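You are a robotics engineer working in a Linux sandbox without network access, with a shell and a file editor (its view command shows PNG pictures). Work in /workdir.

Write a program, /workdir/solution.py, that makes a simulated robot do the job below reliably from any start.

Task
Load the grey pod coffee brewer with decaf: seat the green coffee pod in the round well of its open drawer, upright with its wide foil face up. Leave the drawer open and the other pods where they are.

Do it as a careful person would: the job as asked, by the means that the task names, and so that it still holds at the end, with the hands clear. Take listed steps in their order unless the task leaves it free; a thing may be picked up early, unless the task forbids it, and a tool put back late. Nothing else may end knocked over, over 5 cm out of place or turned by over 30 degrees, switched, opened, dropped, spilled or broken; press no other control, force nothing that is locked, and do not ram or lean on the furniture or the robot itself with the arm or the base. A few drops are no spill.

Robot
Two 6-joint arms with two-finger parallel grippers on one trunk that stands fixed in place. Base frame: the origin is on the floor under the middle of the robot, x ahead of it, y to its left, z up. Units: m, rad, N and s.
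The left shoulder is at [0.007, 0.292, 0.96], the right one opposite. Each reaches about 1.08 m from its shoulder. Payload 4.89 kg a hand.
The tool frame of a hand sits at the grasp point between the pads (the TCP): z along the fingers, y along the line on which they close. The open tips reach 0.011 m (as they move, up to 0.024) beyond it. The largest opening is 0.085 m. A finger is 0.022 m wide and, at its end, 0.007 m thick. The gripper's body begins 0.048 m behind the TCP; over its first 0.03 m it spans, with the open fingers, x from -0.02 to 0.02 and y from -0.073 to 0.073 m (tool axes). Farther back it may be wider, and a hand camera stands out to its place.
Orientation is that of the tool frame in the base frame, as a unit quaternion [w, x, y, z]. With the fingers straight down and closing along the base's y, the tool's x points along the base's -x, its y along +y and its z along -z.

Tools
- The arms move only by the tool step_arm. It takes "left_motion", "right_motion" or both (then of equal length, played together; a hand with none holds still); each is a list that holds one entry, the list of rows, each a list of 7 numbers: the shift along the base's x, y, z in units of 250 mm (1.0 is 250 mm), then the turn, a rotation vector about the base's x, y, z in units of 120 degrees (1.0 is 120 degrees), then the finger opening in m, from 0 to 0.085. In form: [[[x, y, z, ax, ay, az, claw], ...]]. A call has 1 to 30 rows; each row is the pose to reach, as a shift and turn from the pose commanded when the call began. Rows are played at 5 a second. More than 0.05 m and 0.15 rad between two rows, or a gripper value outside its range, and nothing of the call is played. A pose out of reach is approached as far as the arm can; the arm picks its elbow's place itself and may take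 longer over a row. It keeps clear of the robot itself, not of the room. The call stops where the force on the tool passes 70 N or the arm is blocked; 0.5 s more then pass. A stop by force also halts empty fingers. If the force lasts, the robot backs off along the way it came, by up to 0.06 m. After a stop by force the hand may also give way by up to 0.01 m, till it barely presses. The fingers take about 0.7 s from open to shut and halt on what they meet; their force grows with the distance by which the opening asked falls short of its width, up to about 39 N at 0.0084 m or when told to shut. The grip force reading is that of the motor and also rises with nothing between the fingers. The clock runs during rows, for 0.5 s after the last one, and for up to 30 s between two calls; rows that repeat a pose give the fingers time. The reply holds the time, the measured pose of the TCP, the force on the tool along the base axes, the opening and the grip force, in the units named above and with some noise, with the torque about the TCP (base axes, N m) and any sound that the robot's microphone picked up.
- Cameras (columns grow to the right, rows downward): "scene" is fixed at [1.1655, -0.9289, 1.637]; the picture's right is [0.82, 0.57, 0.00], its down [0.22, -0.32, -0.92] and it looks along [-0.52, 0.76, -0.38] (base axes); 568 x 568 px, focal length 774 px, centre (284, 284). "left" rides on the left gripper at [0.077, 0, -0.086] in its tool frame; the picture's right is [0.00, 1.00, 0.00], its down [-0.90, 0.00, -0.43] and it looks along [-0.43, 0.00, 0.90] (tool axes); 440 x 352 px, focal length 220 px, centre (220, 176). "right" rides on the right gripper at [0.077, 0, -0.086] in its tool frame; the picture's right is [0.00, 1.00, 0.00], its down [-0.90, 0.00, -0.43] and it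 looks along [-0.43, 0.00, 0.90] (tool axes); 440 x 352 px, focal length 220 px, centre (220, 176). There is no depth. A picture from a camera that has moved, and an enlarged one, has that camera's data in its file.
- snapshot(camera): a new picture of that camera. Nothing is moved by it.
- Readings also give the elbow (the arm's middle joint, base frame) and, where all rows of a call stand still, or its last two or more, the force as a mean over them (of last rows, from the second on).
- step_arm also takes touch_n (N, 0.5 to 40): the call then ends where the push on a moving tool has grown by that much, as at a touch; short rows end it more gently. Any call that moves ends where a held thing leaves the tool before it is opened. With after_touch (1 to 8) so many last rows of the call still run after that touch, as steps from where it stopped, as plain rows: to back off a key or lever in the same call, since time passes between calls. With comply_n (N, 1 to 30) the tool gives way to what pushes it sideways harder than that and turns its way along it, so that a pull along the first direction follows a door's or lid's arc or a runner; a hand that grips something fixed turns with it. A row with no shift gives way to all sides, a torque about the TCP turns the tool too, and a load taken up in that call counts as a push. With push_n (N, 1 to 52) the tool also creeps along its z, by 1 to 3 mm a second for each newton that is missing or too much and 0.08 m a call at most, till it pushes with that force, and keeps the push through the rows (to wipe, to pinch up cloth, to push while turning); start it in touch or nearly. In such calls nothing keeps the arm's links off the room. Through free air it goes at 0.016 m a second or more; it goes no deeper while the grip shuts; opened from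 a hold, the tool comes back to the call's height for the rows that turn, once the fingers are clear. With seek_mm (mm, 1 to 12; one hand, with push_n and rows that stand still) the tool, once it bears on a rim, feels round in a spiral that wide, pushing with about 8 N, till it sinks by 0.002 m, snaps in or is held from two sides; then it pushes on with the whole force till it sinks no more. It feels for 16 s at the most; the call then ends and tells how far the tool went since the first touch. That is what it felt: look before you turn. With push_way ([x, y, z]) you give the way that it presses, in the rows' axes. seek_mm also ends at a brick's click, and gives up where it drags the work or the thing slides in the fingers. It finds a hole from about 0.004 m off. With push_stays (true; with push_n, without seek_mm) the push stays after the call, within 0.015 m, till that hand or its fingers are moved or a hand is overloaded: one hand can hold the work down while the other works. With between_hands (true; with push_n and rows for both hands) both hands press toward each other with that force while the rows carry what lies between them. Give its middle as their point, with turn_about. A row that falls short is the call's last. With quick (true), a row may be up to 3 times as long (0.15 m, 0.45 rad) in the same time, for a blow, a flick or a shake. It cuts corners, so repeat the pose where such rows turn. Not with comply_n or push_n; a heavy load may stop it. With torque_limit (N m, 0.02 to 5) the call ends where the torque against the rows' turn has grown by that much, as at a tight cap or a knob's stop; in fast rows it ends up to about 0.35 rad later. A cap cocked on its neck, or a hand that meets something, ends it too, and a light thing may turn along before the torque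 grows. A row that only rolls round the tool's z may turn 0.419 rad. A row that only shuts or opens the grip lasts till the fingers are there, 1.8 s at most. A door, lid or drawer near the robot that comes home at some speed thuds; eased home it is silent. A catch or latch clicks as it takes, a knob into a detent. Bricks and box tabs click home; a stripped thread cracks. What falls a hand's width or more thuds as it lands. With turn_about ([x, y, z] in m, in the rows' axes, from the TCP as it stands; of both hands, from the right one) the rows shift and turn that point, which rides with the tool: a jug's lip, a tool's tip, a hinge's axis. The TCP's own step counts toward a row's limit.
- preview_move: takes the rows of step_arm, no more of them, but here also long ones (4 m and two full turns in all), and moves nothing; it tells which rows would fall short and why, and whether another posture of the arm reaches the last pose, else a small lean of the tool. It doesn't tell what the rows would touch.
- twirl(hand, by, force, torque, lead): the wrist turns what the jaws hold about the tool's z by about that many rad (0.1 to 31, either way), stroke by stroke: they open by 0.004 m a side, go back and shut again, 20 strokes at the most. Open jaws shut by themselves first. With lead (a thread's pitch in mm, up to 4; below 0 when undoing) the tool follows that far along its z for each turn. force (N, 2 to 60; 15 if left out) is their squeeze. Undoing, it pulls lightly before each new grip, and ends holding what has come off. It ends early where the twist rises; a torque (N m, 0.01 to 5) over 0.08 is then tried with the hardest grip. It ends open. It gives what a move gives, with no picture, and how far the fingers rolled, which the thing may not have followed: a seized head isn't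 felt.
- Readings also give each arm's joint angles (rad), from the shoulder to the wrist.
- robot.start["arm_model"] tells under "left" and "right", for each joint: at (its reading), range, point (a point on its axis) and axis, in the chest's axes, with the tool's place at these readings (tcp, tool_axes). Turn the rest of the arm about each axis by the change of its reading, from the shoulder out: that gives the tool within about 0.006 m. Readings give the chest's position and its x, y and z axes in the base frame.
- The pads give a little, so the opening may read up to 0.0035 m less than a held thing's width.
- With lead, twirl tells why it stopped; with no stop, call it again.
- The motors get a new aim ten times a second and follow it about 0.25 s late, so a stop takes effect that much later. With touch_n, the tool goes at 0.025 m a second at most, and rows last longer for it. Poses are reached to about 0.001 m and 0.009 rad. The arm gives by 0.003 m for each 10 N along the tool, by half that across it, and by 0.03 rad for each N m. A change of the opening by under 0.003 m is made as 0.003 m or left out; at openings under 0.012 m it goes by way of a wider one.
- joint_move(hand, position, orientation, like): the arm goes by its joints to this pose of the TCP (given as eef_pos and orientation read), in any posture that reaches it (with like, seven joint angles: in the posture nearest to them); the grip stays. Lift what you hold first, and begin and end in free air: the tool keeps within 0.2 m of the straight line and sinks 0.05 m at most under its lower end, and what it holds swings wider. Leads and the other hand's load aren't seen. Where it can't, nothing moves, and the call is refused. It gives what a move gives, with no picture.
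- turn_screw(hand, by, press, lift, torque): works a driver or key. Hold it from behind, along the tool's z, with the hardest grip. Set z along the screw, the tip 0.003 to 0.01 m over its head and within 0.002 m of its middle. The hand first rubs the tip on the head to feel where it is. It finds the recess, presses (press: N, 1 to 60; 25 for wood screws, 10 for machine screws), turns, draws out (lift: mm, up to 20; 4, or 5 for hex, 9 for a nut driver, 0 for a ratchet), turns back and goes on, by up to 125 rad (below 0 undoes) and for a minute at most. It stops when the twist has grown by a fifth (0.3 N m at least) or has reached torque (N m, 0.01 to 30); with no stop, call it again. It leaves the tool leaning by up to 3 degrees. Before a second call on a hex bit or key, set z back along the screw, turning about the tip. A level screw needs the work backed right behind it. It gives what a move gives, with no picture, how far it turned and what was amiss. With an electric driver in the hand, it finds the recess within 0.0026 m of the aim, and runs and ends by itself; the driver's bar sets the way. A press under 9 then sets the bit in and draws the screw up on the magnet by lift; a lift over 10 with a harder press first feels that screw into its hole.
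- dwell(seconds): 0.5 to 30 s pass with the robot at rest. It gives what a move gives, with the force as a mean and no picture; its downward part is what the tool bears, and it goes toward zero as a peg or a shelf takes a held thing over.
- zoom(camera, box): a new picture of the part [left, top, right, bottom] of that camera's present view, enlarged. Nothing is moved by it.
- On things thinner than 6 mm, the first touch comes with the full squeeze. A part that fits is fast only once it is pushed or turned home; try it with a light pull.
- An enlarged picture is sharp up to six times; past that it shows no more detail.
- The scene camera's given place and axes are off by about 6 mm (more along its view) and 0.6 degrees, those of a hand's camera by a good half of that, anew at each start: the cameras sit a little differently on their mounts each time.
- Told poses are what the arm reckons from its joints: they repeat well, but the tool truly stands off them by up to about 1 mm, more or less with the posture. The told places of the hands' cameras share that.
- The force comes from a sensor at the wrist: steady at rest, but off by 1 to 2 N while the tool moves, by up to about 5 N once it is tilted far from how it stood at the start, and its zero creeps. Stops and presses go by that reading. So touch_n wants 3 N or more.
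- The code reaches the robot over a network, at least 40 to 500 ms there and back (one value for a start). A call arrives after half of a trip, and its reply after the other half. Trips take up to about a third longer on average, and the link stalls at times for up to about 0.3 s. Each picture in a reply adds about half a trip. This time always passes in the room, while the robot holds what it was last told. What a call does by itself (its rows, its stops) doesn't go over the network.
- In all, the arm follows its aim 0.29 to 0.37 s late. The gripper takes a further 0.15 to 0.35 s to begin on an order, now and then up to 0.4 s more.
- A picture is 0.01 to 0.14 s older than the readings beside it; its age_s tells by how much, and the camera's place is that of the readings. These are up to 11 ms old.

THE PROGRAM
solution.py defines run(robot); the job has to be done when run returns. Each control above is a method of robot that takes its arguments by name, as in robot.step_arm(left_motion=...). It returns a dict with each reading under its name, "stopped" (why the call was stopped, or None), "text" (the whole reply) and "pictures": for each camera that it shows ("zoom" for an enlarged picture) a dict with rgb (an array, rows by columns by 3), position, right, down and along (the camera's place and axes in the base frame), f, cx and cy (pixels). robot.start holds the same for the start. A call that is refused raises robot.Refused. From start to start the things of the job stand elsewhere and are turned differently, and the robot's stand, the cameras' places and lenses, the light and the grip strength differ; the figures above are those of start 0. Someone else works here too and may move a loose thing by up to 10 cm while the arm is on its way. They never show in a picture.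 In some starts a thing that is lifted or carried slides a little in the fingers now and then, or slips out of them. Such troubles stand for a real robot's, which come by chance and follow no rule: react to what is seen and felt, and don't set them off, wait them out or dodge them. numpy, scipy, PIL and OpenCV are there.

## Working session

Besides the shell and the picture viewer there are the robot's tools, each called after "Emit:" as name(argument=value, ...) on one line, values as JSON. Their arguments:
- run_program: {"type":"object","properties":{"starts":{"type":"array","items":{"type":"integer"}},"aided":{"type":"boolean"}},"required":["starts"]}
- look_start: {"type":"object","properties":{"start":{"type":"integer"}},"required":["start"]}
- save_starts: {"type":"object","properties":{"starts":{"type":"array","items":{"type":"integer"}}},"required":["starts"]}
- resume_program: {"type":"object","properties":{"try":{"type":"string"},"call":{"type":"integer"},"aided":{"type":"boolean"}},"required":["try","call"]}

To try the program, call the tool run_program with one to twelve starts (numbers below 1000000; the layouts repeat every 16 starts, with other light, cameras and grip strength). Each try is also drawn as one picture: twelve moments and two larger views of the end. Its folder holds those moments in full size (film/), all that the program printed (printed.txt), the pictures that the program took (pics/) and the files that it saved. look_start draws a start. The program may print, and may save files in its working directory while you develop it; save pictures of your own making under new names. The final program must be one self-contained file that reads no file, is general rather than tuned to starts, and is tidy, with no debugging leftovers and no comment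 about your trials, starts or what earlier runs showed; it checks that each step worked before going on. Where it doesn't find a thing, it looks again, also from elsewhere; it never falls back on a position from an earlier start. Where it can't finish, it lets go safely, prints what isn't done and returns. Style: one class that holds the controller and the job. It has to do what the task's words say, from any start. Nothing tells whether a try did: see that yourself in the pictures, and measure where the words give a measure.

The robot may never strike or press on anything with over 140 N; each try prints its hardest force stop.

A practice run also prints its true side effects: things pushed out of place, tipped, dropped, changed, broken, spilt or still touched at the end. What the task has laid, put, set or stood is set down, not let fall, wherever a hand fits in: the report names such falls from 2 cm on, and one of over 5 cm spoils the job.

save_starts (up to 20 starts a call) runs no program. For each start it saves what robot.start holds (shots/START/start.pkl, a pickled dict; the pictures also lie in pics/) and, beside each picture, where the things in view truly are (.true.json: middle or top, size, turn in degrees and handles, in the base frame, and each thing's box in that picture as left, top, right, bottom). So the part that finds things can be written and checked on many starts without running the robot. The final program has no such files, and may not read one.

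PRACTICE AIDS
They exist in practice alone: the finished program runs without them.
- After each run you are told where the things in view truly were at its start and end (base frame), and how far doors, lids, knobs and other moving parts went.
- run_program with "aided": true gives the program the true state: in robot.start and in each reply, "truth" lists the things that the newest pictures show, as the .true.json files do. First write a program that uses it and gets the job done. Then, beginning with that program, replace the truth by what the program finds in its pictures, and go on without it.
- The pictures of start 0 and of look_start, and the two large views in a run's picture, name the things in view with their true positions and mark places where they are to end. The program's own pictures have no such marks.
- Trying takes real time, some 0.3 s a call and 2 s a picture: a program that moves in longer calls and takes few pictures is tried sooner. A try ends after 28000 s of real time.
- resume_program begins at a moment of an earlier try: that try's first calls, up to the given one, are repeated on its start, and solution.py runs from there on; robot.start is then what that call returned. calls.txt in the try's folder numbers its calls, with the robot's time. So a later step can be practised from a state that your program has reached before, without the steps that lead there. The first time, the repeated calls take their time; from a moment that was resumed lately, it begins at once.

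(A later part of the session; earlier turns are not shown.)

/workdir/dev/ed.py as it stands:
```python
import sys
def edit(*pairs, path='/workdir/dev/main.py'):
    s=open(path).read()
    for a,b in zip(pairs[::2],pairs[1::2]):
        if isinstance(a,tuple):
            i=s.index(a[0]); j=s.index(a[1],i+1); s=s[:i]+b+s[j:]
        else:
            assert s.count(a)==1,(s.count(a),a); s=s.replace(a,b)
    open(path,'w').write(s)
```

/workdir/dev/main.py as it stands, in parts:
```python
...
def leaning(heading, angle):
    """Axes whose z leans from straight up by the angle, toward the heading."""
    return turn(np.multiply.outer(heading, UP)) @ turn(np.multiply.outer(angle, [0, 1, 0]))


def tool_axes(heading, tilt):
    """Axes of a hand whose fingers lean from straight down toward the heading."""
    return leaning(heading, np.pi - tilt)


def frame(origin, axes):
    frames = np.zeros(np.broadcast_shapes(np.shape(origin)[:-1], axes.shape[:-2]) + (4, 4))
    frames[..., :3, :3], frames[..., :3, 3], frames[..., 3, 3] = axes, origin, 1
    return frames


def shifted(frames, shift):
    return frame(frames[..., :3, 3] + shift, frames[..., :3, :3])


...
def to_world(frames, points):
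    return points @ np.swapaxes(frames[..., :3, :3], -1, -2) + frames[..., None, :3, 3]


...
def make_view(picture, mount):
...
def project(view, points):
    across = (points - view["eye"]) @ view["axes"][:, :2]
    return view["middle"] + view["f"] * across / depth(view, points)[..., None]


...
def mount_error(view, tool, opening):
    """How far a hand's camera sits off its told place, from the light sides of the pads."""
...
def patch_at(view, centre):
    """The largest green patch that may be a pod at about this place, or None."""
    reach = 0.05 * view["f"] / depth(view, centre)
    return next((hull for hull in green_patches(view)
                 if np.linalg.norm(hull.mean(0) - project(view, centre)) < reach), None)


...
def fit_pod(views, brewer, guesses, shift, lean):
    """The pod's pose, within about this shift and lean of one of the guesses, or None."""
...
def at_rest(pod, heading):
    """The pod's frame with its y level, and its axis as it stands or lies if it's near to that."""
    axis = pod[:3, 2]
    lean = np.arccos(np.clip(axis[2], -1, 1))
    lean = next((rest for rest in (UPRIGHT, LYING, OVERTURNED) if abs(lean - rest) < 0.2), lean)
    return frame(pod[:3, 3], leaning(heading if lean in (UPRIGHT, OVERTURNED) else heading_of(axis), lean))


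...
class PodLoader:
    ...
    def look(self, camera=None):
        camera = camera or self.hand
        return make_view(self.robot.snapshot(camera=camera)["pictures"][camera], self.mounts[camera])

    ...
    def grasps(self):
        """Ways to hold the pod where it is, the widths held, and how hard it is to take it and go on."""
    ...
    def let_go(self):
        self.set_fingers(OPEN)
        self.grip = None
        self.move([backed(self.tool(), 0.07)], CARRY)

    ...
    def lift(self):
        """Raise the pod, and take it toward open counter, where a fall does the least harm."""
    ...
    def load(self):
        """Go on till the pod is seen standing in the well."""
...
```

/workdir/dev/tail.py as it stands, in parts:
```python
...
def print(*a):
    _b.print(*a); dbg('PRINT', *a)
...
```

Emit:
run_program(starts=[76,77,78,79,80,81,82,83,84,85,86,87])

```text
start 76: the program ran to its end; ended at 70 s after 51 calls; force stops 0; side effects: none; picture: runs/033_start76/film.png
truly, at the start (base frame, m): coffee pod middle [0.595, -0.111, 0.94], turned 86.0 degrees; pod seat top [0.685, 0.066, 1.182], turned -66.0 degrees; pod drawer middle [0.666, 0.058, 1.194], slid to 0.085 (shut 0.0, open 0.085); large cup button middle [0.724, 0.153, 1.203], slid to -0.0 (shut 0.0, open 0.004); wine glass middle [0.772, 0.05, 1.373], turned 180.0 degrees; wine glass middle [0.775, -0.17, 1.373], turned 180.0 degrees; wine glass middle [0.765, -0.06, 1.373], turned 180.0 degrees; small cup button middle [0.756, 0.167, 1.203], slid to -0.0 (shut 0.0, open 0.004)
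truly, at the end (base frame, m): coffee pod middle [0.687, 0.068, 1.202], turned 102.0 degrees; pod seat top [0.685, 0.066, 1.182], turned -66.0 degrees
truly, parts that move: pod drawer slides from 0 (shut) to 85 (open) mm: 85 at the start, 85 to 85 on the way, 85 at the end; large cup button slides from 0 (shut) to 4 (open) mm: -0 at the start, -0 to -0 on the way, -0 at the end; small cup button slides from 0 (shut) to 4 (open) mm: -0 at the start, -0 to -0 on the way, -0 at the end
The pod is not where it was.
The green pod stands in the well, foil up.

start 77: the program ran to its end; ended at 70 s after 49 calls; force stops 0; side effects: none; picture: runs/033_start77/film.png
truly, at the start (base frame, m): coffee pod middle [0.626, -0.122, 0.94], turned -113.0 degrees; pod seat top [0.635, 0.116, 1.182], turned -66.0 degrees; pod drawer middle [0.616, 0.108, 1.194], slid to 0.085 (shut 0.0, open 0.085); wine glass middle [0.722, 0.1, 1.373], turned 180.0 degrees; large cup button middle [0.674, 0.203, 1.203], slid to -0.0 (shut 0.0, open 0.004); wine glass middle [0.715, -0.01, 1.373], turned 180.0 degrees; wine glass middle [0.725, -0.12, 1.373], turned 180.0 degrees; small cup button middle [0.706, 0.217, 1.203], slid to -0.0 (shut 0.0, open 0.004); stoneware mug middle [0.76, 0.046, 1.546], turned -30.0 degrees; wine glass middle [0.82, 0.1, 1.373], turned 180.0 degrees
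truly, at the end (base frame, m): coffee pod middle [0.63, 0.114, 1.202], turned -89.0 degrees; pod seat top [0.635, 0.116, 1.182], turned -66.0 degrees
truly, parts that move: pod drawer slides from 0 (shut) to 85 (open) mm: 85 at the start, 85 to 85 on the way, 85 at the end; large cup button slides from 0 (shut) to 4 (open) mm: -0 at the start, -0 to -0 on the way, -0 at the end; small cup button slides from 0 (shut) to 4 (open) mm: -0 at the start, -0 to -0 on the way, -0 at the end
The pod is not where it was.
The green pod stands in the well, foil up.

start 78: the program ran to its end; ended at 71 s after 39 calls; force stops 0; side effects: none; picture: runs/033_start78/film.png
truly, at the start (base frame, m): coffee pod middle [0.482, 0.024, 0.94], turned 14.0 degrees; pod seat top [0.685, 0.066, 1.182], turned -66.0 degrees; pod drawer middle [0.666, 0.058, 1.194], slid to 0.085 (shut 0.0, open 0.085); wine glass middle [0.765, -0.06, 1.373], turned 180.0 degrees; wine glass middle [0.775, -0.17, 1.373], turned 180.0 degrees; large cup button middle [0.724, 0.153, 1.203], slid to -0.0 (shut 0.0, open 0.004); wine glass middle [0.772, 0.05, 1.373], turned 180.0 degrees
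truly, at the end (base frame, m): coffee pod middle [0.685, 0.067, 1.202], turned 38.0 degrees
truly, parts that move: pod drawer slides from 0 (shut) to 85 (open) mm: 85 at the start, 85 to 85 on the way, 85 at the end; large cup button slides from 0 (shut) to 4 (open) mm: -0 at the start, -0 to -0 on the way, -0 at the end; small cup button slides from 0 (shut) to 4 (open) mm: -0 at the start, -0 to -0 on the way, -0 at the end; coffee drawer slides from 0 (shut) to 420 (open) mm: 0 at the start, 0 to 0 on the way, 0 at the end
The green pod stands in the well, foil up.

start 79: the program ran to its end; ended at 244 s after 113 calls; force stops 0; side effects: none; picture: runs/033_start79/film.png
truly, at the start (base frame, m): coffee pod middle [0.331, -0.101, 0.94], turned 141.0 degrees; pod seat top [0.635, 0.166, 1.182], turned -66.0 degrees; pod drawer middle [0.616, 0.158, 1.194], slid to 0.085 (shut 0.0, open 0.085); wine glass middle [0.722, 0.15, 1.373], turned 180.0 degrees; wine glass middle [0.715, 0.04, 1.373], turned 180.0 degrees; large cup button middle [0.674, 0.253, 1.203], slid to -0.0 (shut 0.0, open 0.004); wine glass middle [0.725, -0.07, 1.373], turned 180.0 degrees; small cup button middle [0.706, 0.267, 1.203], slid to -0.0 (shut 0.0, open 0.004); drinking glass middle [0.715, -0.14, 1.56], turned 180.0 degrees; drinking glass middle [0.715, -0.26, 1.56], turned 180.0 degrees; stoneware mug middle [0.76, 0.096, 1.546], turned -30.0 degrees; drinking glass middle [0.725, -0.025, 1.56], turned 180.0 degrees
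truly, at the end (base frame, m): coffee pod middle [0.637, 0.167, 1.202], turned -169.0 degrees; pod seat top [0.635, 0.166, 1.182], turned -66.0 degrees; pod drawer middle [0.616, 0.158, 1.194], slid to 0.085 (shut 0.0, open 0.085); large cup button middle [0.674, 0.253, 1.203], slid to -0.0 (shut 0.0, open 0.004)
truly, parts that move: pod drawer slides from 0 (shut) to 85 (open) mm: 85 at the start, 85 to 85 on the way, 85 at the end; large cup button slides from 0 (shut) to 4 (open) mm: -0 at the start, -0 to -0 on the way, -0 at the end; small cup button slides from 0 (shut) to 4 (open) mm: -0 at the start, -0 to -0 on the way, -0 at the end; coffee drawer slides from 0 (shut) to 420 (open) mm: 0 at the start, 0 to 0 on the way, 0 at the end
The pod is not where it was.
The pod is not where it was.
The pod is not where it was.
The pod is not where it was.
The pod is not where it was.
The green pod stands in the well, foil up.

start 80: the program ran to its end; ended at 66 s after 48 calls; force stops 0; side effects: none; picture: runs/033_start80/film.png
truly, at the start (base frame, m): coffee pod middle [0.768, -0.154, 0.94], turned 147.0 degrees; pod seat top [0.72, 0.178, 1.182], turned -21.0 degrees; large cup button middle [0.686, 0.267, 1.203], slid to -0.0 (shut 0.0, open 0.004); pod drawer middle [0.713, 0.159, 1.194], slid to 0.085 (shut 0.0, open 0.085); small cup button middle [0.699, 0.3, 1.203], slid to -0.0 (shut 0.0, open 0.004); wine glass middle [0.793, 0.228, 1.373], turned -135.0 degrees
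truly, at the end (base frame, m): coffee pod middle [0.719, 0.177, 1.202], turned -152.0 degrees; pod seat top [0.72, 0.178, 1.182], turned -21.0 degrees
truly, parts that move: large cup button slides from 0 (shut) to 4 (open) mm: -0 at the start, -0 to -0 on the way, -0 at the end; pod drawer slides from 0 (shut) to 85 (open) mm: 85 at the start, 85 to 85 on the way, 85 at the end; small cup button slides from 0 (shut) to 4 (open) mm: -0 at the start, -0 to -0 on the way, -0 at the end; coffee drawer slides from 0 (shut) to 420 (open) mm: 0 at the start, 0 to 0 on the way, 0 at the end
The green pod stands in the well, foil up.

start 81: the program ran to its end; ended at 70 s after 51 calls; force stops 0; side effects: none; picture: runs/033_start81/film.png
truly, at the start (base frame, m): coffee pod middle [0.47, -0.201, 0.94], turned 60.0 degrees; pod drawer middle [0.616, 0.058, 1.194], slid to 0.085 (shut 0.0, open 0.085); large cup button middle [0.674, 0.154, 1.203], slid to -0.0 (shut 0.0, open 0.004); wine glass middle [0.722, 0.05, 1.373], turned -180.0 degrees; wine glass middle [0.715, -0.06, 1.373], turned -180.0 degrees; small cup button middle [0.706, 0.168, 1.203], slid to -0.0 (shut 0.0, open 0.004); wine glass middle [0.725, -0.17, 1.373], turned -180.0 degrees; stoneware mug middle [0.76, -0.003, 1.546], turned -30.0 degrees; stoneware mug middle [0.763, 0.183, 1.546], turned -80.0 degrees; drinking glass middle [0.715, -0.24, 1.56], turned 180.0 degrees; wine glass middle [0.82, 0.05, 1.373], turned -180.0 degrees
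truly, at the end (base frame, m): coffee pod middle [0.636, 0.067, 1.202], turned 110.0 degrees; pod seat top [0.635, 0.067, 1.182], turned -66.0 degrees
truly, parts that move: pod drawer slides from 0 (shut) to 85 (open) mm: 85 at the start, 85 to 85 on the way, 85 at the end; large cup button slides from 0 (shut) to 4 (open) mm: -0 at the start, -0 to -0 on the way, -0 at the end; small cup button slides from 0 (shut) to 4 (open) mm: -0 at the start, -0 to -0 on the way, -0 at the end; coffee drawer slides from 0 (shut) to 420 (open) mm: 0 at the start, 0 to 0 on the way, 0 at the end
The pod is not where it was.
The green pod stands in the well, foil up.

start 82: the program ran to its end; ended at 56 s after 43 calls; force stops 0; side effects: none; picture: runs/033_start82/film.png
truly, at the start (base frame, m): coffee pod middle [0.474, -0.077, 0.94], turned 60.0 degrees; pod seat top [0.635, 0.166, 1.182], turned -66.0 degrees; pod drawer middle [0.616, 0.158, 1.194], slid to 0.085 (shut 0.0, open 0.085); wine glass middle [0.725, -0.07, 1.373], turned 180.0 degrees; drinking glass middle [0.715, -0.14, 1.56], turned 180.0 degrees; wine glass middle [0.715, 0.04, 1.373], turned 180.0 degrees; wine glass middle [0.722, 0.15, 1.373], turned 180.0 degrees; drinking glass middle [0.725, -0.025, 1.56], turned 180.0 degrees; large cup button middle [0.674, 0.253, 1.203], slid to -0.0 (shut 0.0, open 0.004); drinking glass middle [0.715, -0.26, 1.56], turned 180.0 degrees; small cup button middle [0.706, 0.267, 1.203], slid to -0.0 (shut 0.0, open 0.004)
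truly, at the end (base frame, m): coffee pod middle [0.636, 0.167, 1.202], turned 81.0 degrees; pod seat top [0.635, 0.166, 1.182], turned -66.0 degrees
truly, parts that move: pod drawer slides from 0 (shut) to 85 (open) mm: 85 at the start, 85 to 85 on the way, 85 at the end; large cup button slides from 0 (shut) to 4 (open) mm: -0 at the start, -0 to -0 on the way, -0 at the end; small cup button slides from 0 (shut) to 4 (open) mm: -0 at the start, -0 to -0 on the way, -0 at the end
The green pod stands in the well, foil up.

start 83: the program ran to its end; ended at 59 s after 43 calls; force stops 0; side effects: none; picture: runs/033_start83/film.png
truly, at the start (base frame, m): coffee pod middle [0.674, -0.094, 0.94], turned -155.0 degrees; pod drawer middle [0.666, 0.108, 1.194], slid to 0.085 (shut 0.0, open 0.085); wine glass middle [0.775, -0.12, 1.373], turned 180.0 degrees; wine glass middle [0.765, -0.01, 1.373], turned 180.0 degrees; wine glass middle [0.772, 0.1, 1.373], turned 180.0 degrees
truly, at the end (base frame, m): coffee pod middle [0.687, 0.117, 1.202], turned -143.0 degrees
truly, parts that move: pod drawer slides from 0 (shut) to 85 (open) mm: 85 at the start, 85 to 85 on the way, 85 at the end; large cup button slides from 0 (shut) to 4 (open) mm: -0 at the start, -0 to -0 on the way, -0 at the end; coffee drawer slides from 0 (shut) to 420 (open) mm: 0 at the start, 0 to 0 on the way, 0 at the end; small cup button slides from 0 (shut) to 4 (open) mm: -0 at the start, -0 to -0 on the way, -0 at the end
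The green pod stands in the well, foil up.

start 84: the program ran to its end; ended at 60 s after 39 calls; force stops 0; side effects: none; picture: runs/033_start84/film.png
truly, at the start (base frame, m): coffee pod middle [0.372, -0.235, 0.94], turned -161.0 degrees; pod seat top [0.685, 0.116, 1.182], turned -66.0 degrees; pod drawer middle [0.666, 0.108, 1.194], slid to 0.085 (shut 0.0, open 0.085); wine glass middle [0.772, 0.1, 1.373], turned 180.0 degrees; large cup button middle [0.724, 0.203, 1.203], slid to -0.0 (shut 0.0, open 0.004); wine glass middle [0.765, -0.01, 1.373], turned 180.0 degrees; wine glass middle [0.775, -0.12, 1.373], turned 180.0 degrees
truly, at the end (base frame, m): coffee pod middle [0.687, 0.115, 1.202], turned -82.0 degrees; pod seat top [0.685, 0.116, 1.182], turned -66.0 degrees
truly, parts that move: pod drawer slides from 0 (shut) to 85 (open) mm: 85 at the start, 84.9 to 85 on the way, 85 at the end; large cup button slides from 0 (shut) to 4 (open) mm: -0 at the start, -0 to -0 on the way, -0 at the end; coffee drawer slides from 0 (shut) to 420 (open) mm: 0 at the start, 0 to 0 on the way, 0 at the end; top cutlery drawer slides from 0 (shut) to 420 (open) mm: 0 at the start, 0 to 0 on the way, 0 at the end; small cup button slides from 0 (shut) to 4 (open) mm: -0 at the start, -0 to -0 on the way, -0 at the end
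The green pod stands in the well, foil up.

start 85: the program ran to its end; ended at 94 s after 67 calls; force stops 0; side effects: none; picture: runs/033_start85/film.png
truly, at the start (base frame, m): coffee pod middle [0.396, -0.115, 0.94], turned -72.0 degrees; pod drawer middle [0.666, 0.108, 1.194], slid to 0.085 (shut 0.0, open 0.085); large cup button middle [0.724, 0.203, 1.203], slid to -0.0 (shut 0.0, open 0.004); wine glass middle [0.772, 0.1, 1.373], turned 180.0 degrees; wine glass middle [0.775, -0.12, 1.373], turned 180.0 degrees
truly, at the end (base frame, m): coffee pod middle [0.689, 0.118, 1.202], turned -22.0 degrees
truly, parts that move: pod drawer slides from 0 (shut) to 85 (open) mm: 85 at the start, 85 to 85 on the way, 85 at the end; large cup button slides from 0 (shut) to 4 (open) mm: -0 at the start, -0 to -0 on the way, -0 at the end; coffee drawer slides from 0 (shut) to 420 (open) mm: 0 at the start, 0 to 0 on the way, 0 at the end; small cup button slides from 0 (shut) to 4 (open) mm: -0 at the start, -0 to -0 on the way, -0 at the end
The pod is not where it was.
The pod slipped out of the fingers.
The green pod stands in the well, foil up.

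start 86: the program ran to its end; ended at 50 s after 39 calls; force stops 0; side effects: none; picture: runs/033_start86/film.png
truly, at the start (base frame, m): coffee pod middle [0.539, -0.146, 0.94], turned -131.0 degrees; pod seat top [0.635, 0.116, 1.182], turned -66.0 degrees; pod drawer middle [0.616, 0.108, 1.194], slid to 0.085 (shut 0.0, open 0.085); wine glass middle [0.725, -0.12, 1.373], turned 180.0 degrees; wine glass middle [0.715, -0.01, 1.373], turned 180.0 degrees; large cup button middle [0.674, 0.203, 1.203], slid to -0.0 (shut 0.0, open 0.004); wine glass middle [0.722, 0.1, 1.373], turned 180.0 degrees; small cup button middle [0.706, 0.217, 1.203], slid to -0.0 (shut 0.0, open 0.004); drinking glass middle [0.715, -0.19, 1.56], turned 180.0 degrees; drinking glass middle [0.725, -0.075, 1.56], turned 180.0 degrees; drinking glass middle [0.715, -0.31, 1.56], turned 180.0 degrees; stoneware mug middle [0.76, 0.046, 1.546], turned -30.0 degrees
truly, at the end (base frame, m): coffee pod middle [0.638, 0.117, 1.202], turned -111.0 degrees; pod seat top [0.635, 0.116, 1.182], turned -66.0 degrees
truly, parts that move: pod drawer slides from 0 (shut) to 85 (open) mm: 85 at the start, 85 to 85 on the way, 85 at the end; large cup button slides from 0 (shut) to 4 (open) mm: -0 at the start, -0 to -0 on the way, -0 at the end; small cup button slides from 0 (shut) to 4 (open) mm: -0 at the start, -0 to -0 on the way, -0 at the end
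The green pod stands in the well, foil up.

start 87: the program ran to its end; ended at 101 s after 64 calls; force stops 0; side effects: none; picture: runs/033_start87/film.png
truly, at the start (base frame, m): coffee pod middle [0.303, -0.23, 0.94], turned 128.0 degrees; pod seat top [0.635, 0.116, 1.182], turned -66.0 degrees; pod drawer middle [0.616, 0.108, 1.194], slid to 0.085 (shut 0.0, open 0.085); wine glass middle [0.722, 0.1, 1.373], turned 180.0 degrees; large cup button middle [0.674, 0.203, 1.203], slid to -0.0 (shut 0.0, open 0.004); wine glass middle [0.715, -0.01, 1.373], turned 180.0 degrees; small cup button middle [0.706, 0.217, 1.203], slid to -0.0 (shut 0.0, open 0.004); wine glass middle [0.725, -0.12, 1.373], turned 180.0 degrees; stoneware mug middle [0.76, 0.046, 1.546], turned -30.0 degrees; coffee pod middle [0.45, -0.204, 0.94], turned 180.0 degrees; stoneware mug middle [0.763, 0.233, 1.546], turned -80.0 degrees
truly, at the end (base frame, m): coffee pod middle [0.636, 0.116, 1.202], turned -5.0 degrees; pod seat top [0.635, 0.116, 1.182], turned -66.0 degrees
truly, parts that move: pod drawer slides from 0 (shut) to 85 (open) mm: 85 at the start, 85 to 85 on the way, 85 at the end; large cup button slides from 0 (shut) to 4 (open) mm: -0 at the start, -0 to -0 on the way, -0 at the end; small cup button slides from 0 (shut) to 4 (open) mm: -0 at the start, -0 to -0 on the way, -0 at the end; coffee drawer slides from 0 (shut) to 420 (open) mm: 0 at the start, 0 to 0 on the way, 0 at the end
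The pod is not where it was.
The green pod stands in the well, foil up.
```

```bash
cd /workdir && ls runs/033_start79 runs/033_start79/film; ls runs/033_start79/pics | wc -l; ls runs/033_start79/pics | head -20; cat runs/033_start79/calls.txt | cut -c1-170 | head -120
```

```text
runs/033_start79:
calls.txt
film
film.png
pics
printed.txt
solution.py

runs/033_start79/film:
00_0s.png
01_13s.png
02_33s.png
03_54s.png
04_72s.png
05_88s.png
06_107s.png
07_122s.png
08_147s.png
09_181s.png
10_218s.png
11_244s.png
108
000_left.json
000_left.png
000_right.json
000_right.png
000_scene.json
000_scene.png
002_left.json
002_left.png
005_right.json
005_right.png
007_left.json
007_left.png
010_right.json
010_right.png
011_scene.json
011_scene.png
013_right.json
013_right.png
014_scene.json
014_scene.png
1 2.4 s step_arm
2 2.8 s snapshot
3 5.0 s step_arm
4 5.3 s snapshot
5 8.2 s step_arm
6 8.6 s snapshot
7 10.4 s step_arm
8 10.7 s snapshot
9 12.9 s snapshot
10 15.9 s step_arm
11 16.2 s snapshot
12 16.6 s snapshot
13 19.9 s step_arm
14 20.3 s snapshot
15 24.0 s step_arm
16 24.3 s snapshot
17 32.9 s step_arm
18 37.6 s step_arm
19 37.9 s snapshot
20 40.9 s step_arm
21 41.2 s snapshot
22 42.7 s step_arm
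23 44.2 s step_arm
24 44.5 s snapshot
25 45.0 s snapshot
26 47.0 s step_arm
27 47.3 s snapshot
28 53.6 s step_arm
29 58.5 s step_arm
30 58.8 s snapshot
31 67.1 s step_arm
32 72.0 s step_arm
33 72.3 s snapshot
34 75.2 s step_arm
35 75.4 s snapshot
36 76.9 s step_arm
37 78.4 s step_arm
38 78.7 s snapshot
39 79.1 s snapshot
40 81.2 s step_arm
41 81.5 s snapshot
42 87.7 s step_arm
43 92.5 s step_arm
44 92.9 s snapshot
45 101.4 s step_arm
46 106.5 s step_arm
47 106.8 s snapshot
48 109.6 s step_arm
49 109.9 s snapshot
50 111.4 s step_arm
51 112.8 s step_arm
52 113.1 s snapshot
53 113.6 s snapshot
54 115.6 s step_arm
55 115.9 s snapshot
56 122.1 s step_arm
57 127.0 s step_arm
58 127.3 s snapshot
59 135.0 s step_arm
60 139.9 s step_arm
61 140.2 s snapshot
62 143.0 s step_arm
63 143.4 s snapshot
64 144.8 s step_arm
65 146.3 s step_arm
66 146.6 s snapshot
67 147.0 s snapshot
68 149.1 s step_arm
69 149.3 s snapshot
70 155.5 s step_arm
71 160.4 s step_arm
72 160.7 s snapshot
73 169.2 s step_arm
74 174.1 s step_arm
75 174.4 s snapshot
76 177.2 s step_arm
77 177.5 s snapshot
78 178.9 s step_arm
79 180.4 s step_arm
80 180.8 s snapshot
81 181.2 s snapshot
82 183.2 s step_arm
83 183.6 s snapshot
84 189.7 s step_arm
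85 194.6 s step_arm
86 194.8 s snapshot
87 202.7 s step_arm
88 203.0 s snapshot
89 206.0 s step_arm
90 206.3 s snapshot
91 209.1 s step_arm
92 209.4 s snapshot
93 212.3 s step_arm
94 212.5 s snapshot
95 214.7 s step_arm
96 215.0 s snapshot
97 218.1 s step_arm
98 220.7 s step_arm
99 222.8 s step_arm
100 223.1 s snapshot
101 225.3 s step_arm
102 225.6 s snapshot
103 227.9 s step_arm
104 228.2 s snapshot
105 230.3 s step_arm
106 231.8 s step_arm
107 232.1 s snapshot
108 232.6 s snapshot
109 234.6 s step_arm
110 234.9 s snapshot
111 237.7 s step_arm
112 238.0 s snapshot
113 244.0 s step_arm
```

View /workdir/runs/033_start79/film.png

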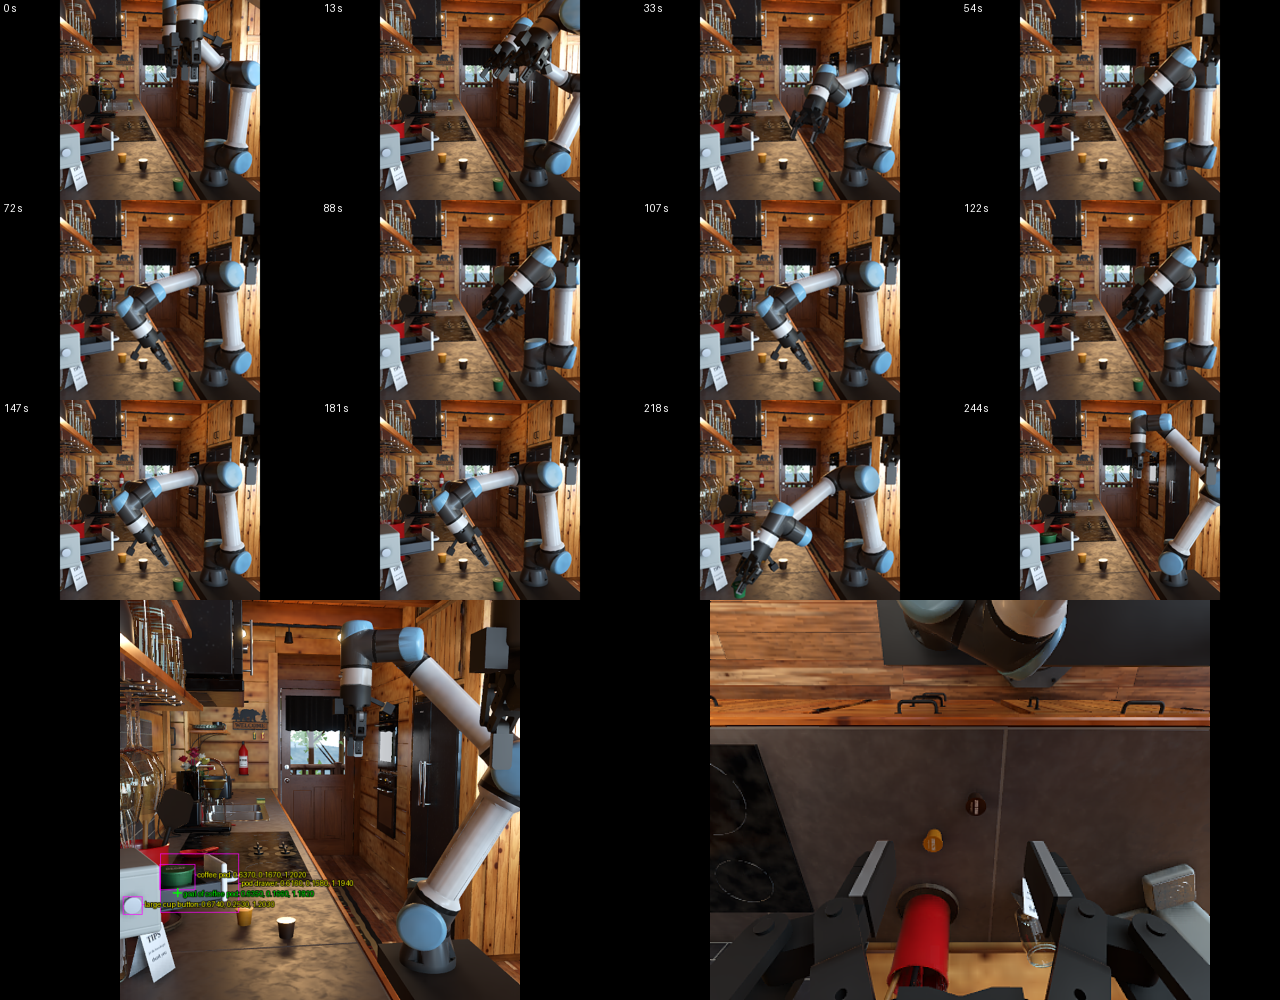

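```bash
cd /workdir && ls runs/033_start79/pics | tr '\n' ' '; python3 - <<'E'
import cv2,glob,numpy as np
fs=sorted(glob.glob('/workdir/runs/033_start79/pics/*_right.png'))
ims=[]
for f in fs[3:15]+fs[-14:-6]:
    im=cv2.imread(f); cv2.putText(im,f.split('/')[-1][:3],(5,20),0,0.7,(0,255,255),2); ims.append(cv2.resize(im,(330,264)))
while len(ims)%4: ims.append(ims[0]*0)
cv2.imwrite('/tmp/m79.png',np.vstack([np.hstack(ims[i:i+4]) for i in range(0,len(ims),4)]))
E
```

```text
000_left.json 000_left.png 000_right.json 000_right.png 000_scene.json 000_scene.png 002_left.json 002_left.png 005_right.json 005_right.png 007_left.json 007_left.png 010_right.json 010_right.png 011_scene.json 011_scene.png 013_right.json 013_right.png 014_scene.json 014_scene.png 016_right.json 016_right.png 019_right.json 019_right.png 023_right.json 023_right.png 026_right.json 026_right.png 030_right.json 030_right.png 031_scene.json 031_scene.png 033_right.json 033_right.png 037_right.json 037_right.png 042_right.json 042_right.png 045_right.json 045_right.png 049_right.json 049_right.png 050_scene.json 050_scene.png 052_right.json 052_right.png 056_right.json 056_right.png 061_right.json 061_right.png 064_right.json 064_right.png 068_right.json 068_right.png 069_scene.json 069_scene.png 071_right.json 071_right.png 075_right.json 075_right.png 079_right.json 079_right.png 082_right.json 082_right.png 085_right.json 085_right.png 086_scene.json 086_scene.png 088_right.json 088_right.png 092_right.json 092_right.png 096_right.json 096_right.png 098_right.json 098_right.png 102_right.json 102_right.png 103_scene.json 103_scene.png 105_right.json 105_right.png 109_right.json 109_right.png 111_right.json 111_right.png 114_right.json 114_right.png 116_right.json 116_right.png 118_right.json 118_right.png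 120_right.json 120_right.png 125_right.json 125_right.png 127_right.json 127_right.png 129_right.json 129_right.png 133_right.json 133_right.png 134_scene.json 134_scene.png 136_right.json 136_right.png 138_right.json 138_right.png 
```

View /tmp/m79.png

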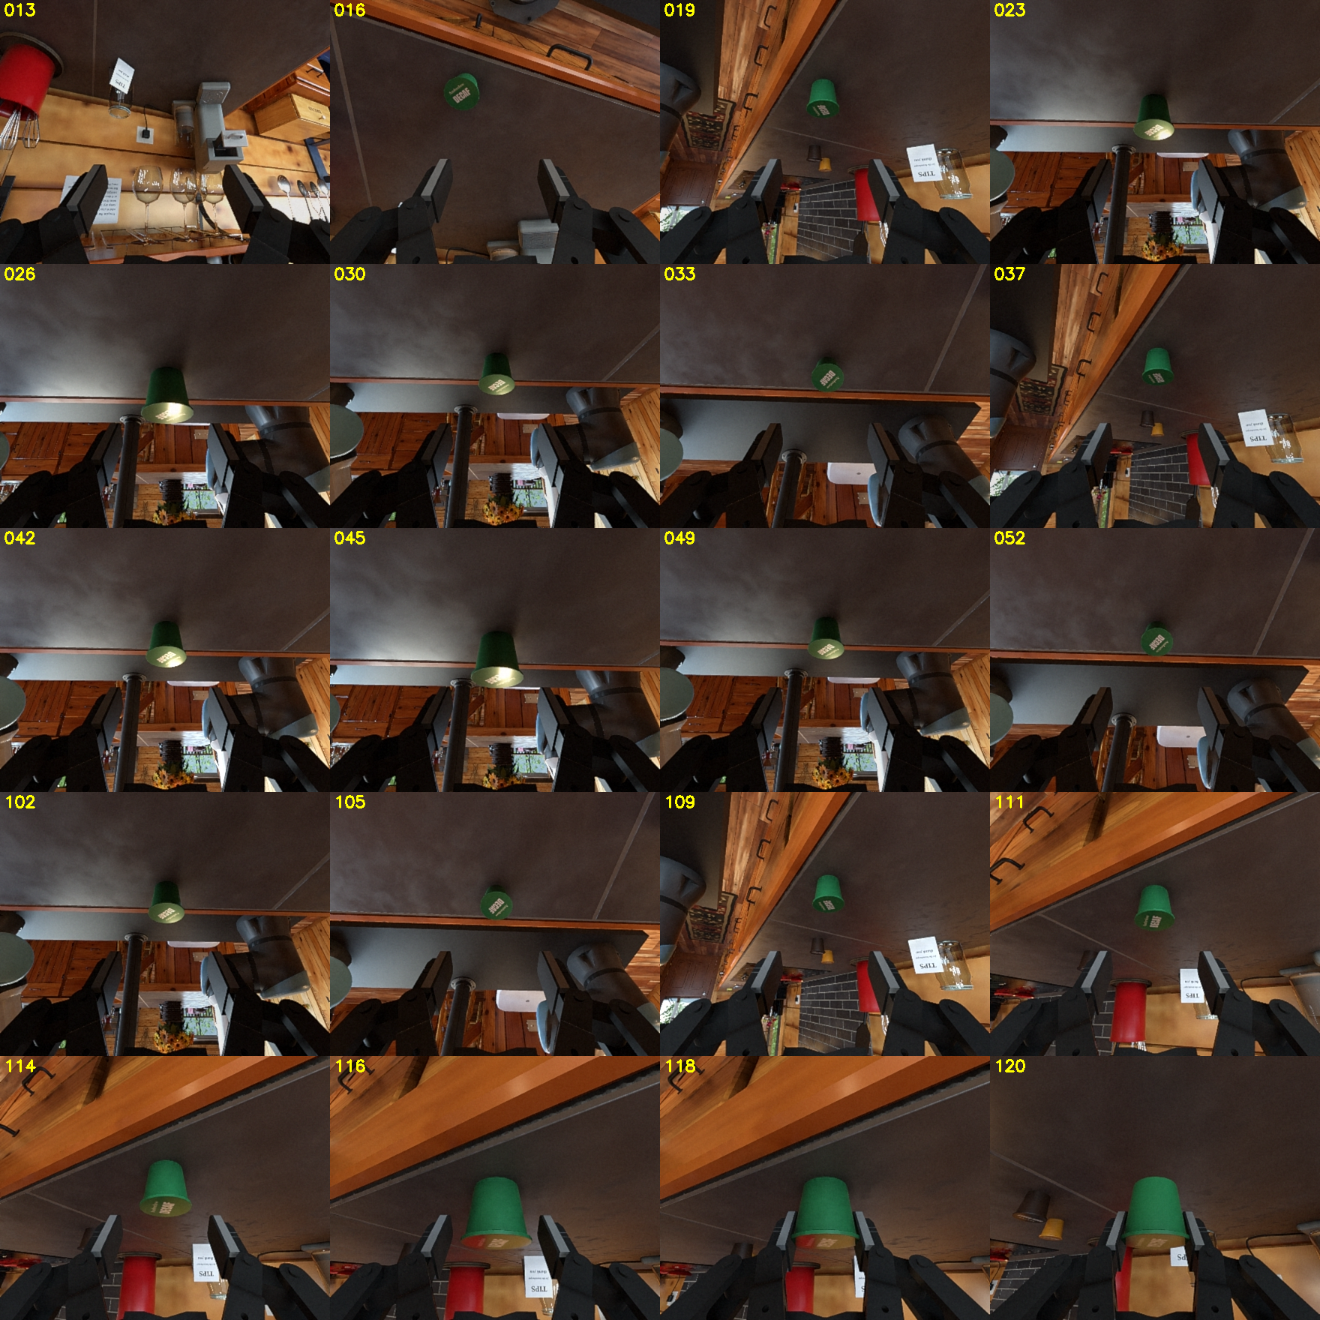

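```bash
cd /workdir && cat runs/033_start79/pics/026_right.json; cat > /tmp/r79.py <<'E'
import sys,json,cv2,numpy as np
sys.path.insert(0,'/workdir/dev')
import main as m
from PIL import Image
D='/workdir/runs/033_start79/pics/'
def pic(n):
    j=json.load(open(D+n+'.json')); j['rgb']=np.array(Image.open(D+n+'.png').convert('RGB')); return j
p=pic('000_right'); print({k:v for k,v in p.items() if k!='rgb'})
E
python3 /tmp/r79.py; ls start0/pics; cat start0/pics/000_right.json
```

```text
{"position": [0.4657, -0.0939, 1.0217], "right": [0.0334, -0.9994, 0.0019], "down": [-0.4921, -0.0148, 0.8704], "along": [-0.8699, -0.03, -0.4923], "f": 219.7, "cx": 220.0, "cy": 176.0, "age_s": 0.075}{'position': [0.2758, -0.1612, 1.4572], 'right': [-0.0, 1.0, 0.0006], 'down': [0.9034, -0.0002, 0.429], 'along': [0.429, 0.0005, -0.9034], 'f': 219.7, 'cx': 220.0, 'cy': 176.0, 'age_s': 0.067}
000_left.json
000_left.png
000_right.json
000_right.png
000_scene.json
000_scene.png
{"position": [0.2673, -0.1774, 1.5055], "right": [-0.0011, 1.0, -0.0002], "down": [0.9028, 0.001, 0.43], "along": [0.43, 0.0003, -0.9028], "f": 219.7, "cx": 220.0, "cy": 176.0, "age_s": 0.029}
```

```bash
cd /workdir && cat > /tmp/r79.py <<'E'
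import sys,json,cv2,numpy as np
sys.path.insert(0,'/workdir/dev')
import main as m
from functools import partial
from PIL import Image
np.set_printoptions(precision=4,suppress=True)
D='/workdir/runs/033_start79/pics/'
def pic(n):
    j=json.load(open(D+n+'.json')); j['rgb']=np.array(Image.open(D+n+'.png').convert('RGB')); j['position']=np.array(j['position']); return j
p=pic('000_right')
ax=m.tool_axes(0,0)
tool=m.frame(p['position']-ax@m.CAMERA,ax)
mount=m.mount_error(m.make_view(p,np.zeros(3)),tool,0.0852); print('mount',mount)
V=lambda n:m.make_view(pic('%03d_right'%n),mount)
brewer=m.frame([0.635,0.166,1.182],m.leaning(np.radians(-156),0))
c=np.array([0.331,-0.101,0.94])
guesses=[m.frame(c,m.leaning(0,0))]
tiles=[]
for a,b,c1,c2 in ((16,19,23,26),(33,37,42,45),(52,56,61,64),(71,75,79,82),(88,92,96,98),(105,109,111,114)):
    pod=m.fit_pod([V(a),V(b)],brewer,guesses,0.03,0.5); print('two',pod[:3,3],pod[:3,2])
    pod=m.at_rest(pod,0)
    for n in (c1,c2):
        v=V(n); q=m.fit_pod([v],brewer,[pod],0.008,0.02)
        print('  ',n,None if q is None else (q[:3,3]-pod[:3,3])*1000)
        im=pic('%03d_right'%n)['rgb'][:,:,::-1].copy(); S=4
        cpx=m.project(v,pod[:3,3]).astype(int); x0,y0=cpx-55
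        t=cv2.resize(im[y0:y0+110,x0:x0+110],None,fx=3,fy=3,interpolation=cv2.INTER_CUBIC)
        for P,col in ((pod,(255,255,0)),(q,(0,0,255))):
            if P is None: continue
            for u in m.project(v,m.to_world(P,m.POD_HULL)): cv2.circle(t,tuple(((u-[x0,y0]+0.5)*3).astype(int)),1,col,-1)
        h=m.patch_at(v,pod[:3,3]); cv2.polylines(t,[((h-[x0,y0]+.5)*3).astype(np.int32)],True,(255,0,255),1)
        tiles.append(t)
        if q is not None: pod=m.shifted(pod,q[:3,3]-pod[:3,3])
cv2.imwrite('/tmp/r79.png',np.vstack([np.hstack(tiles[i:i+4]) for i in range(0,12,4)]))
E
python3 /tmp/r79.py
```

```text
mount [-0.0002 -0.0026  0.0004]
two [ 0.3308 -0.1004  0.9419] [ 0.0068 -0.0133  0.9999]
   23 [-1.6056  0.0777 -0.9818]
   26 [-7.0482 -0.6944 -6.5016]
two [ 0.3301 -0.1002  0.9421] [ 0.0167 -0.0137  0.9998]
   42 [-0.6311 -0.2152 -1.071 ]
   45 [-7.5689 -0.7213 -6.7718]
two [ 0.3299 -0.1003  0.9424] [ 0.019  -0.0126  0.9997]
   61 [-0.854  -0.4465 -1.8029]
   64 [-6.8556 -0.3423 -6.0308]
two [ 0.3299 -0.1003  0.9419] [ 0.0194 -0.0142  0.9997]
   79 [-0.4268 -0.0784 -0.9796]
   82 [-0.1724 -0.1575 -0.3173]
two [ 0.3299 -0.1005  0.9419] [ 0.019  -0.0102  0.9998]
   96 [-0.4112 -0.0348 -0.9484]
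   98 [-7.5265 -0.6299 -6.6447]
two [ 0.3297 -0.1001  0.9423] [ 0.0219 -0.0154  0.9996]
   111 [ 1.8134 -0.885  -2.287 ]
   114 [-0.7164 -0.0564  0.5657]
```

View /tmp/r79.png

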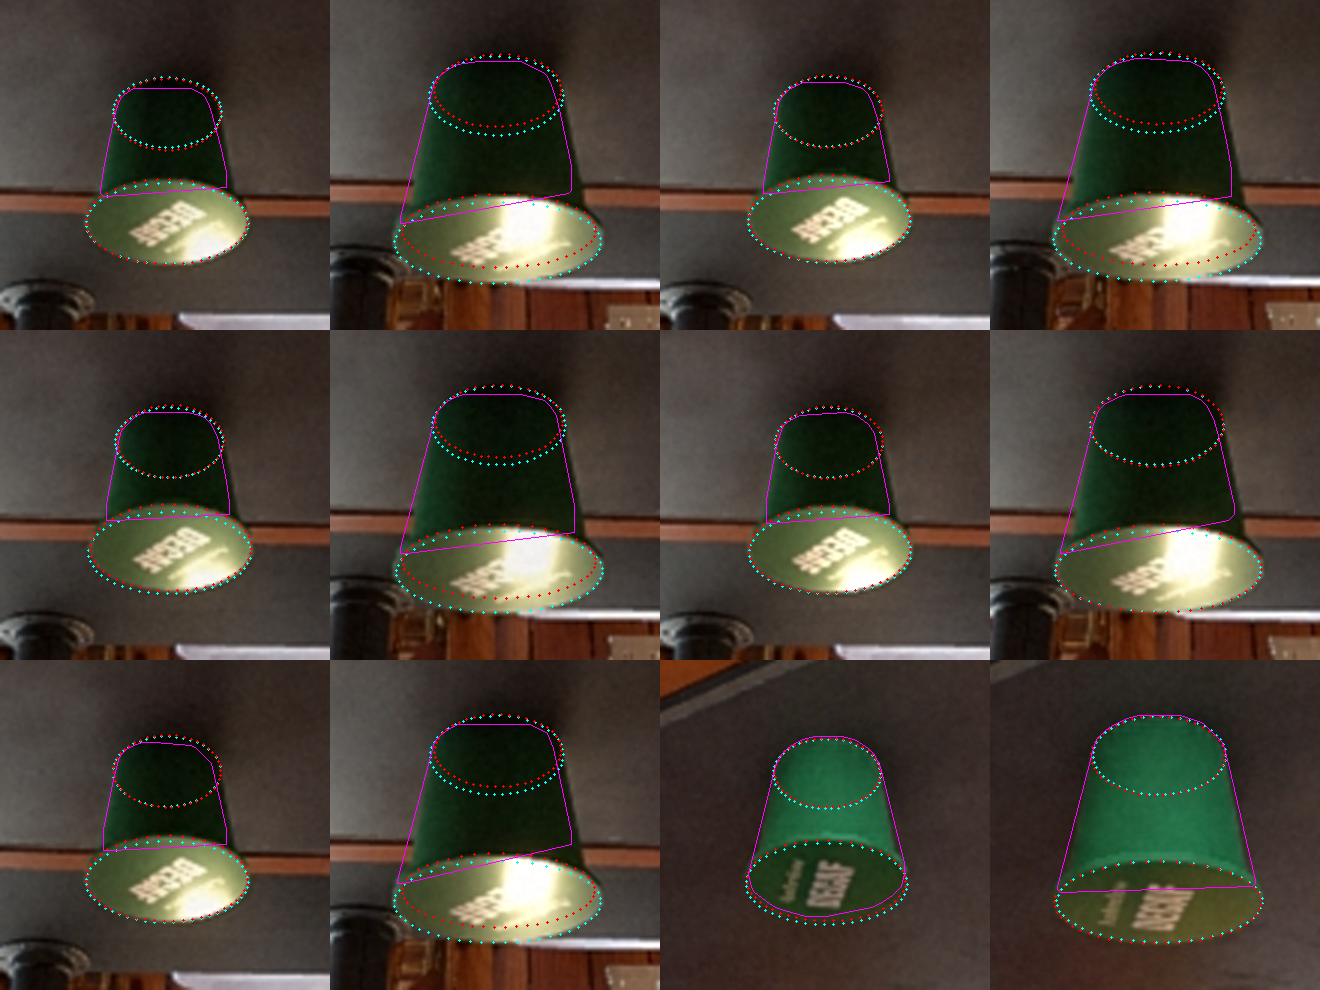

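```bash
cd /workdir && python3 - <<'E'
import sys; sys.path.insert(0,'dev')
from ed import edit
edit('''        for leeway, gap in ((0.012, 0.045), (0.005, 0.0), (0.004, None)):
            pod = self.pod if hidden else fit_pod([self.look()], self.brewer, [self.pod], 0.008, 0.02)
''','''        for doubt, leeway, gap in ((0.008, 0.012, 0.045), (0.003, 0.005, 0.0), (0.003, 0.004, None)):
            pod = self.pod if hidden else fit_pod([self.look()], self.brewer, [self.pod], doubt, 0.02)
''',
'''                print("The hand was stopped on its way to the pod.")
                self.failed.append(self.pod @ hold)
''','''                print("The hand was stopped on its way to the pod.")
''',
'''        print("The pod is not well between the fingers.")
        self.failed.append(self.tool())
''','''        print("The pod is not well between the fingers.")
''',
'''            self.lift()
        else:
            self.let_go()
''','''            self.lift()
        else:
            self.failed.append(grasps[k])
            self.let_go()
''')
E
sed -i 's/for n in (c1,c2):/for n,dd in ((c1,0.008),(c2,0.003)):/; s/\[pod\],0.008,0.02)/[pod],dd,0.02)/' /tmp/r79.py; python3 /tmp/r79.py
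python3 - <<'E'
import cv2,numpy as np,glob
tiles=[]
for s in range(68,88):
    d=glob.glob('/workdir/runs/03[23]_start%d'%s)[0]
    fs=sorted(glob.glob(d+'/pics/*_right.png')+glob.glob(d+'/pics/*_left.png'))
    im=cv2.imread(fs[-1])[30:250,110:330]
    im=cv2.resize(im,(260,260),interpolation=cv2.INTER_CUBIC); cv2.putText(im,str(s),(5,22),0,0.8,(0,255,255),2); tiles.append(im)
cv2.imwrite('/tmp/ends.png',np.vstack([np.hstack(tiles[i:i+5]) for i in range(0,20,5)]))
E
```

```text
mount [-0.0002 -0.0026  0.0004]
two [ 0.3308 -0.1004  0.9419] [ 0.0068 -0.0133  0.9999]
   23 [-1.6056  0.0777 -0.9818]
   26 [1.2558 0.1966 0.1189]
two [ 0.3301 -0.1002  0.9421] [ 0.0167 -0.0137  0.9998]
   42 [-0.6311 -0.2152 -1.071 ]
   45 [ 0.0751 -0.166  -0.4527]
two [ 0.3299 -0.1003  0.9424] [ 0.019  -0.0126  0.9997]
   61 [-0.854  -0.4465 -1.8029]
   64 [ 0.255   0.1408 -0.0467]
two [ 0.3299 -0.1003  0.9419] [ 0.0194 -0.0142  0.9997]
   79 [-0.4268 -0.0784 -0.9796]
   82 [ 0.1189 -0.0918 -0.1541]
two [ 0.3299 -0.1005  0.9419] [ 0.019  -0.0102  0.9998]
   96 [-0.4112 -0.0348 -0.9484]
   98 [-0.0675  0.042  -0.4738]
two [ 0.3297 -0.1001  0.9423] [ 0.0219 -0.0154  0.9996]
   111 [ 1.8134 -0.885  -2.287 ]
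   114 [-0.6771 -0.0759  0.5427]
```

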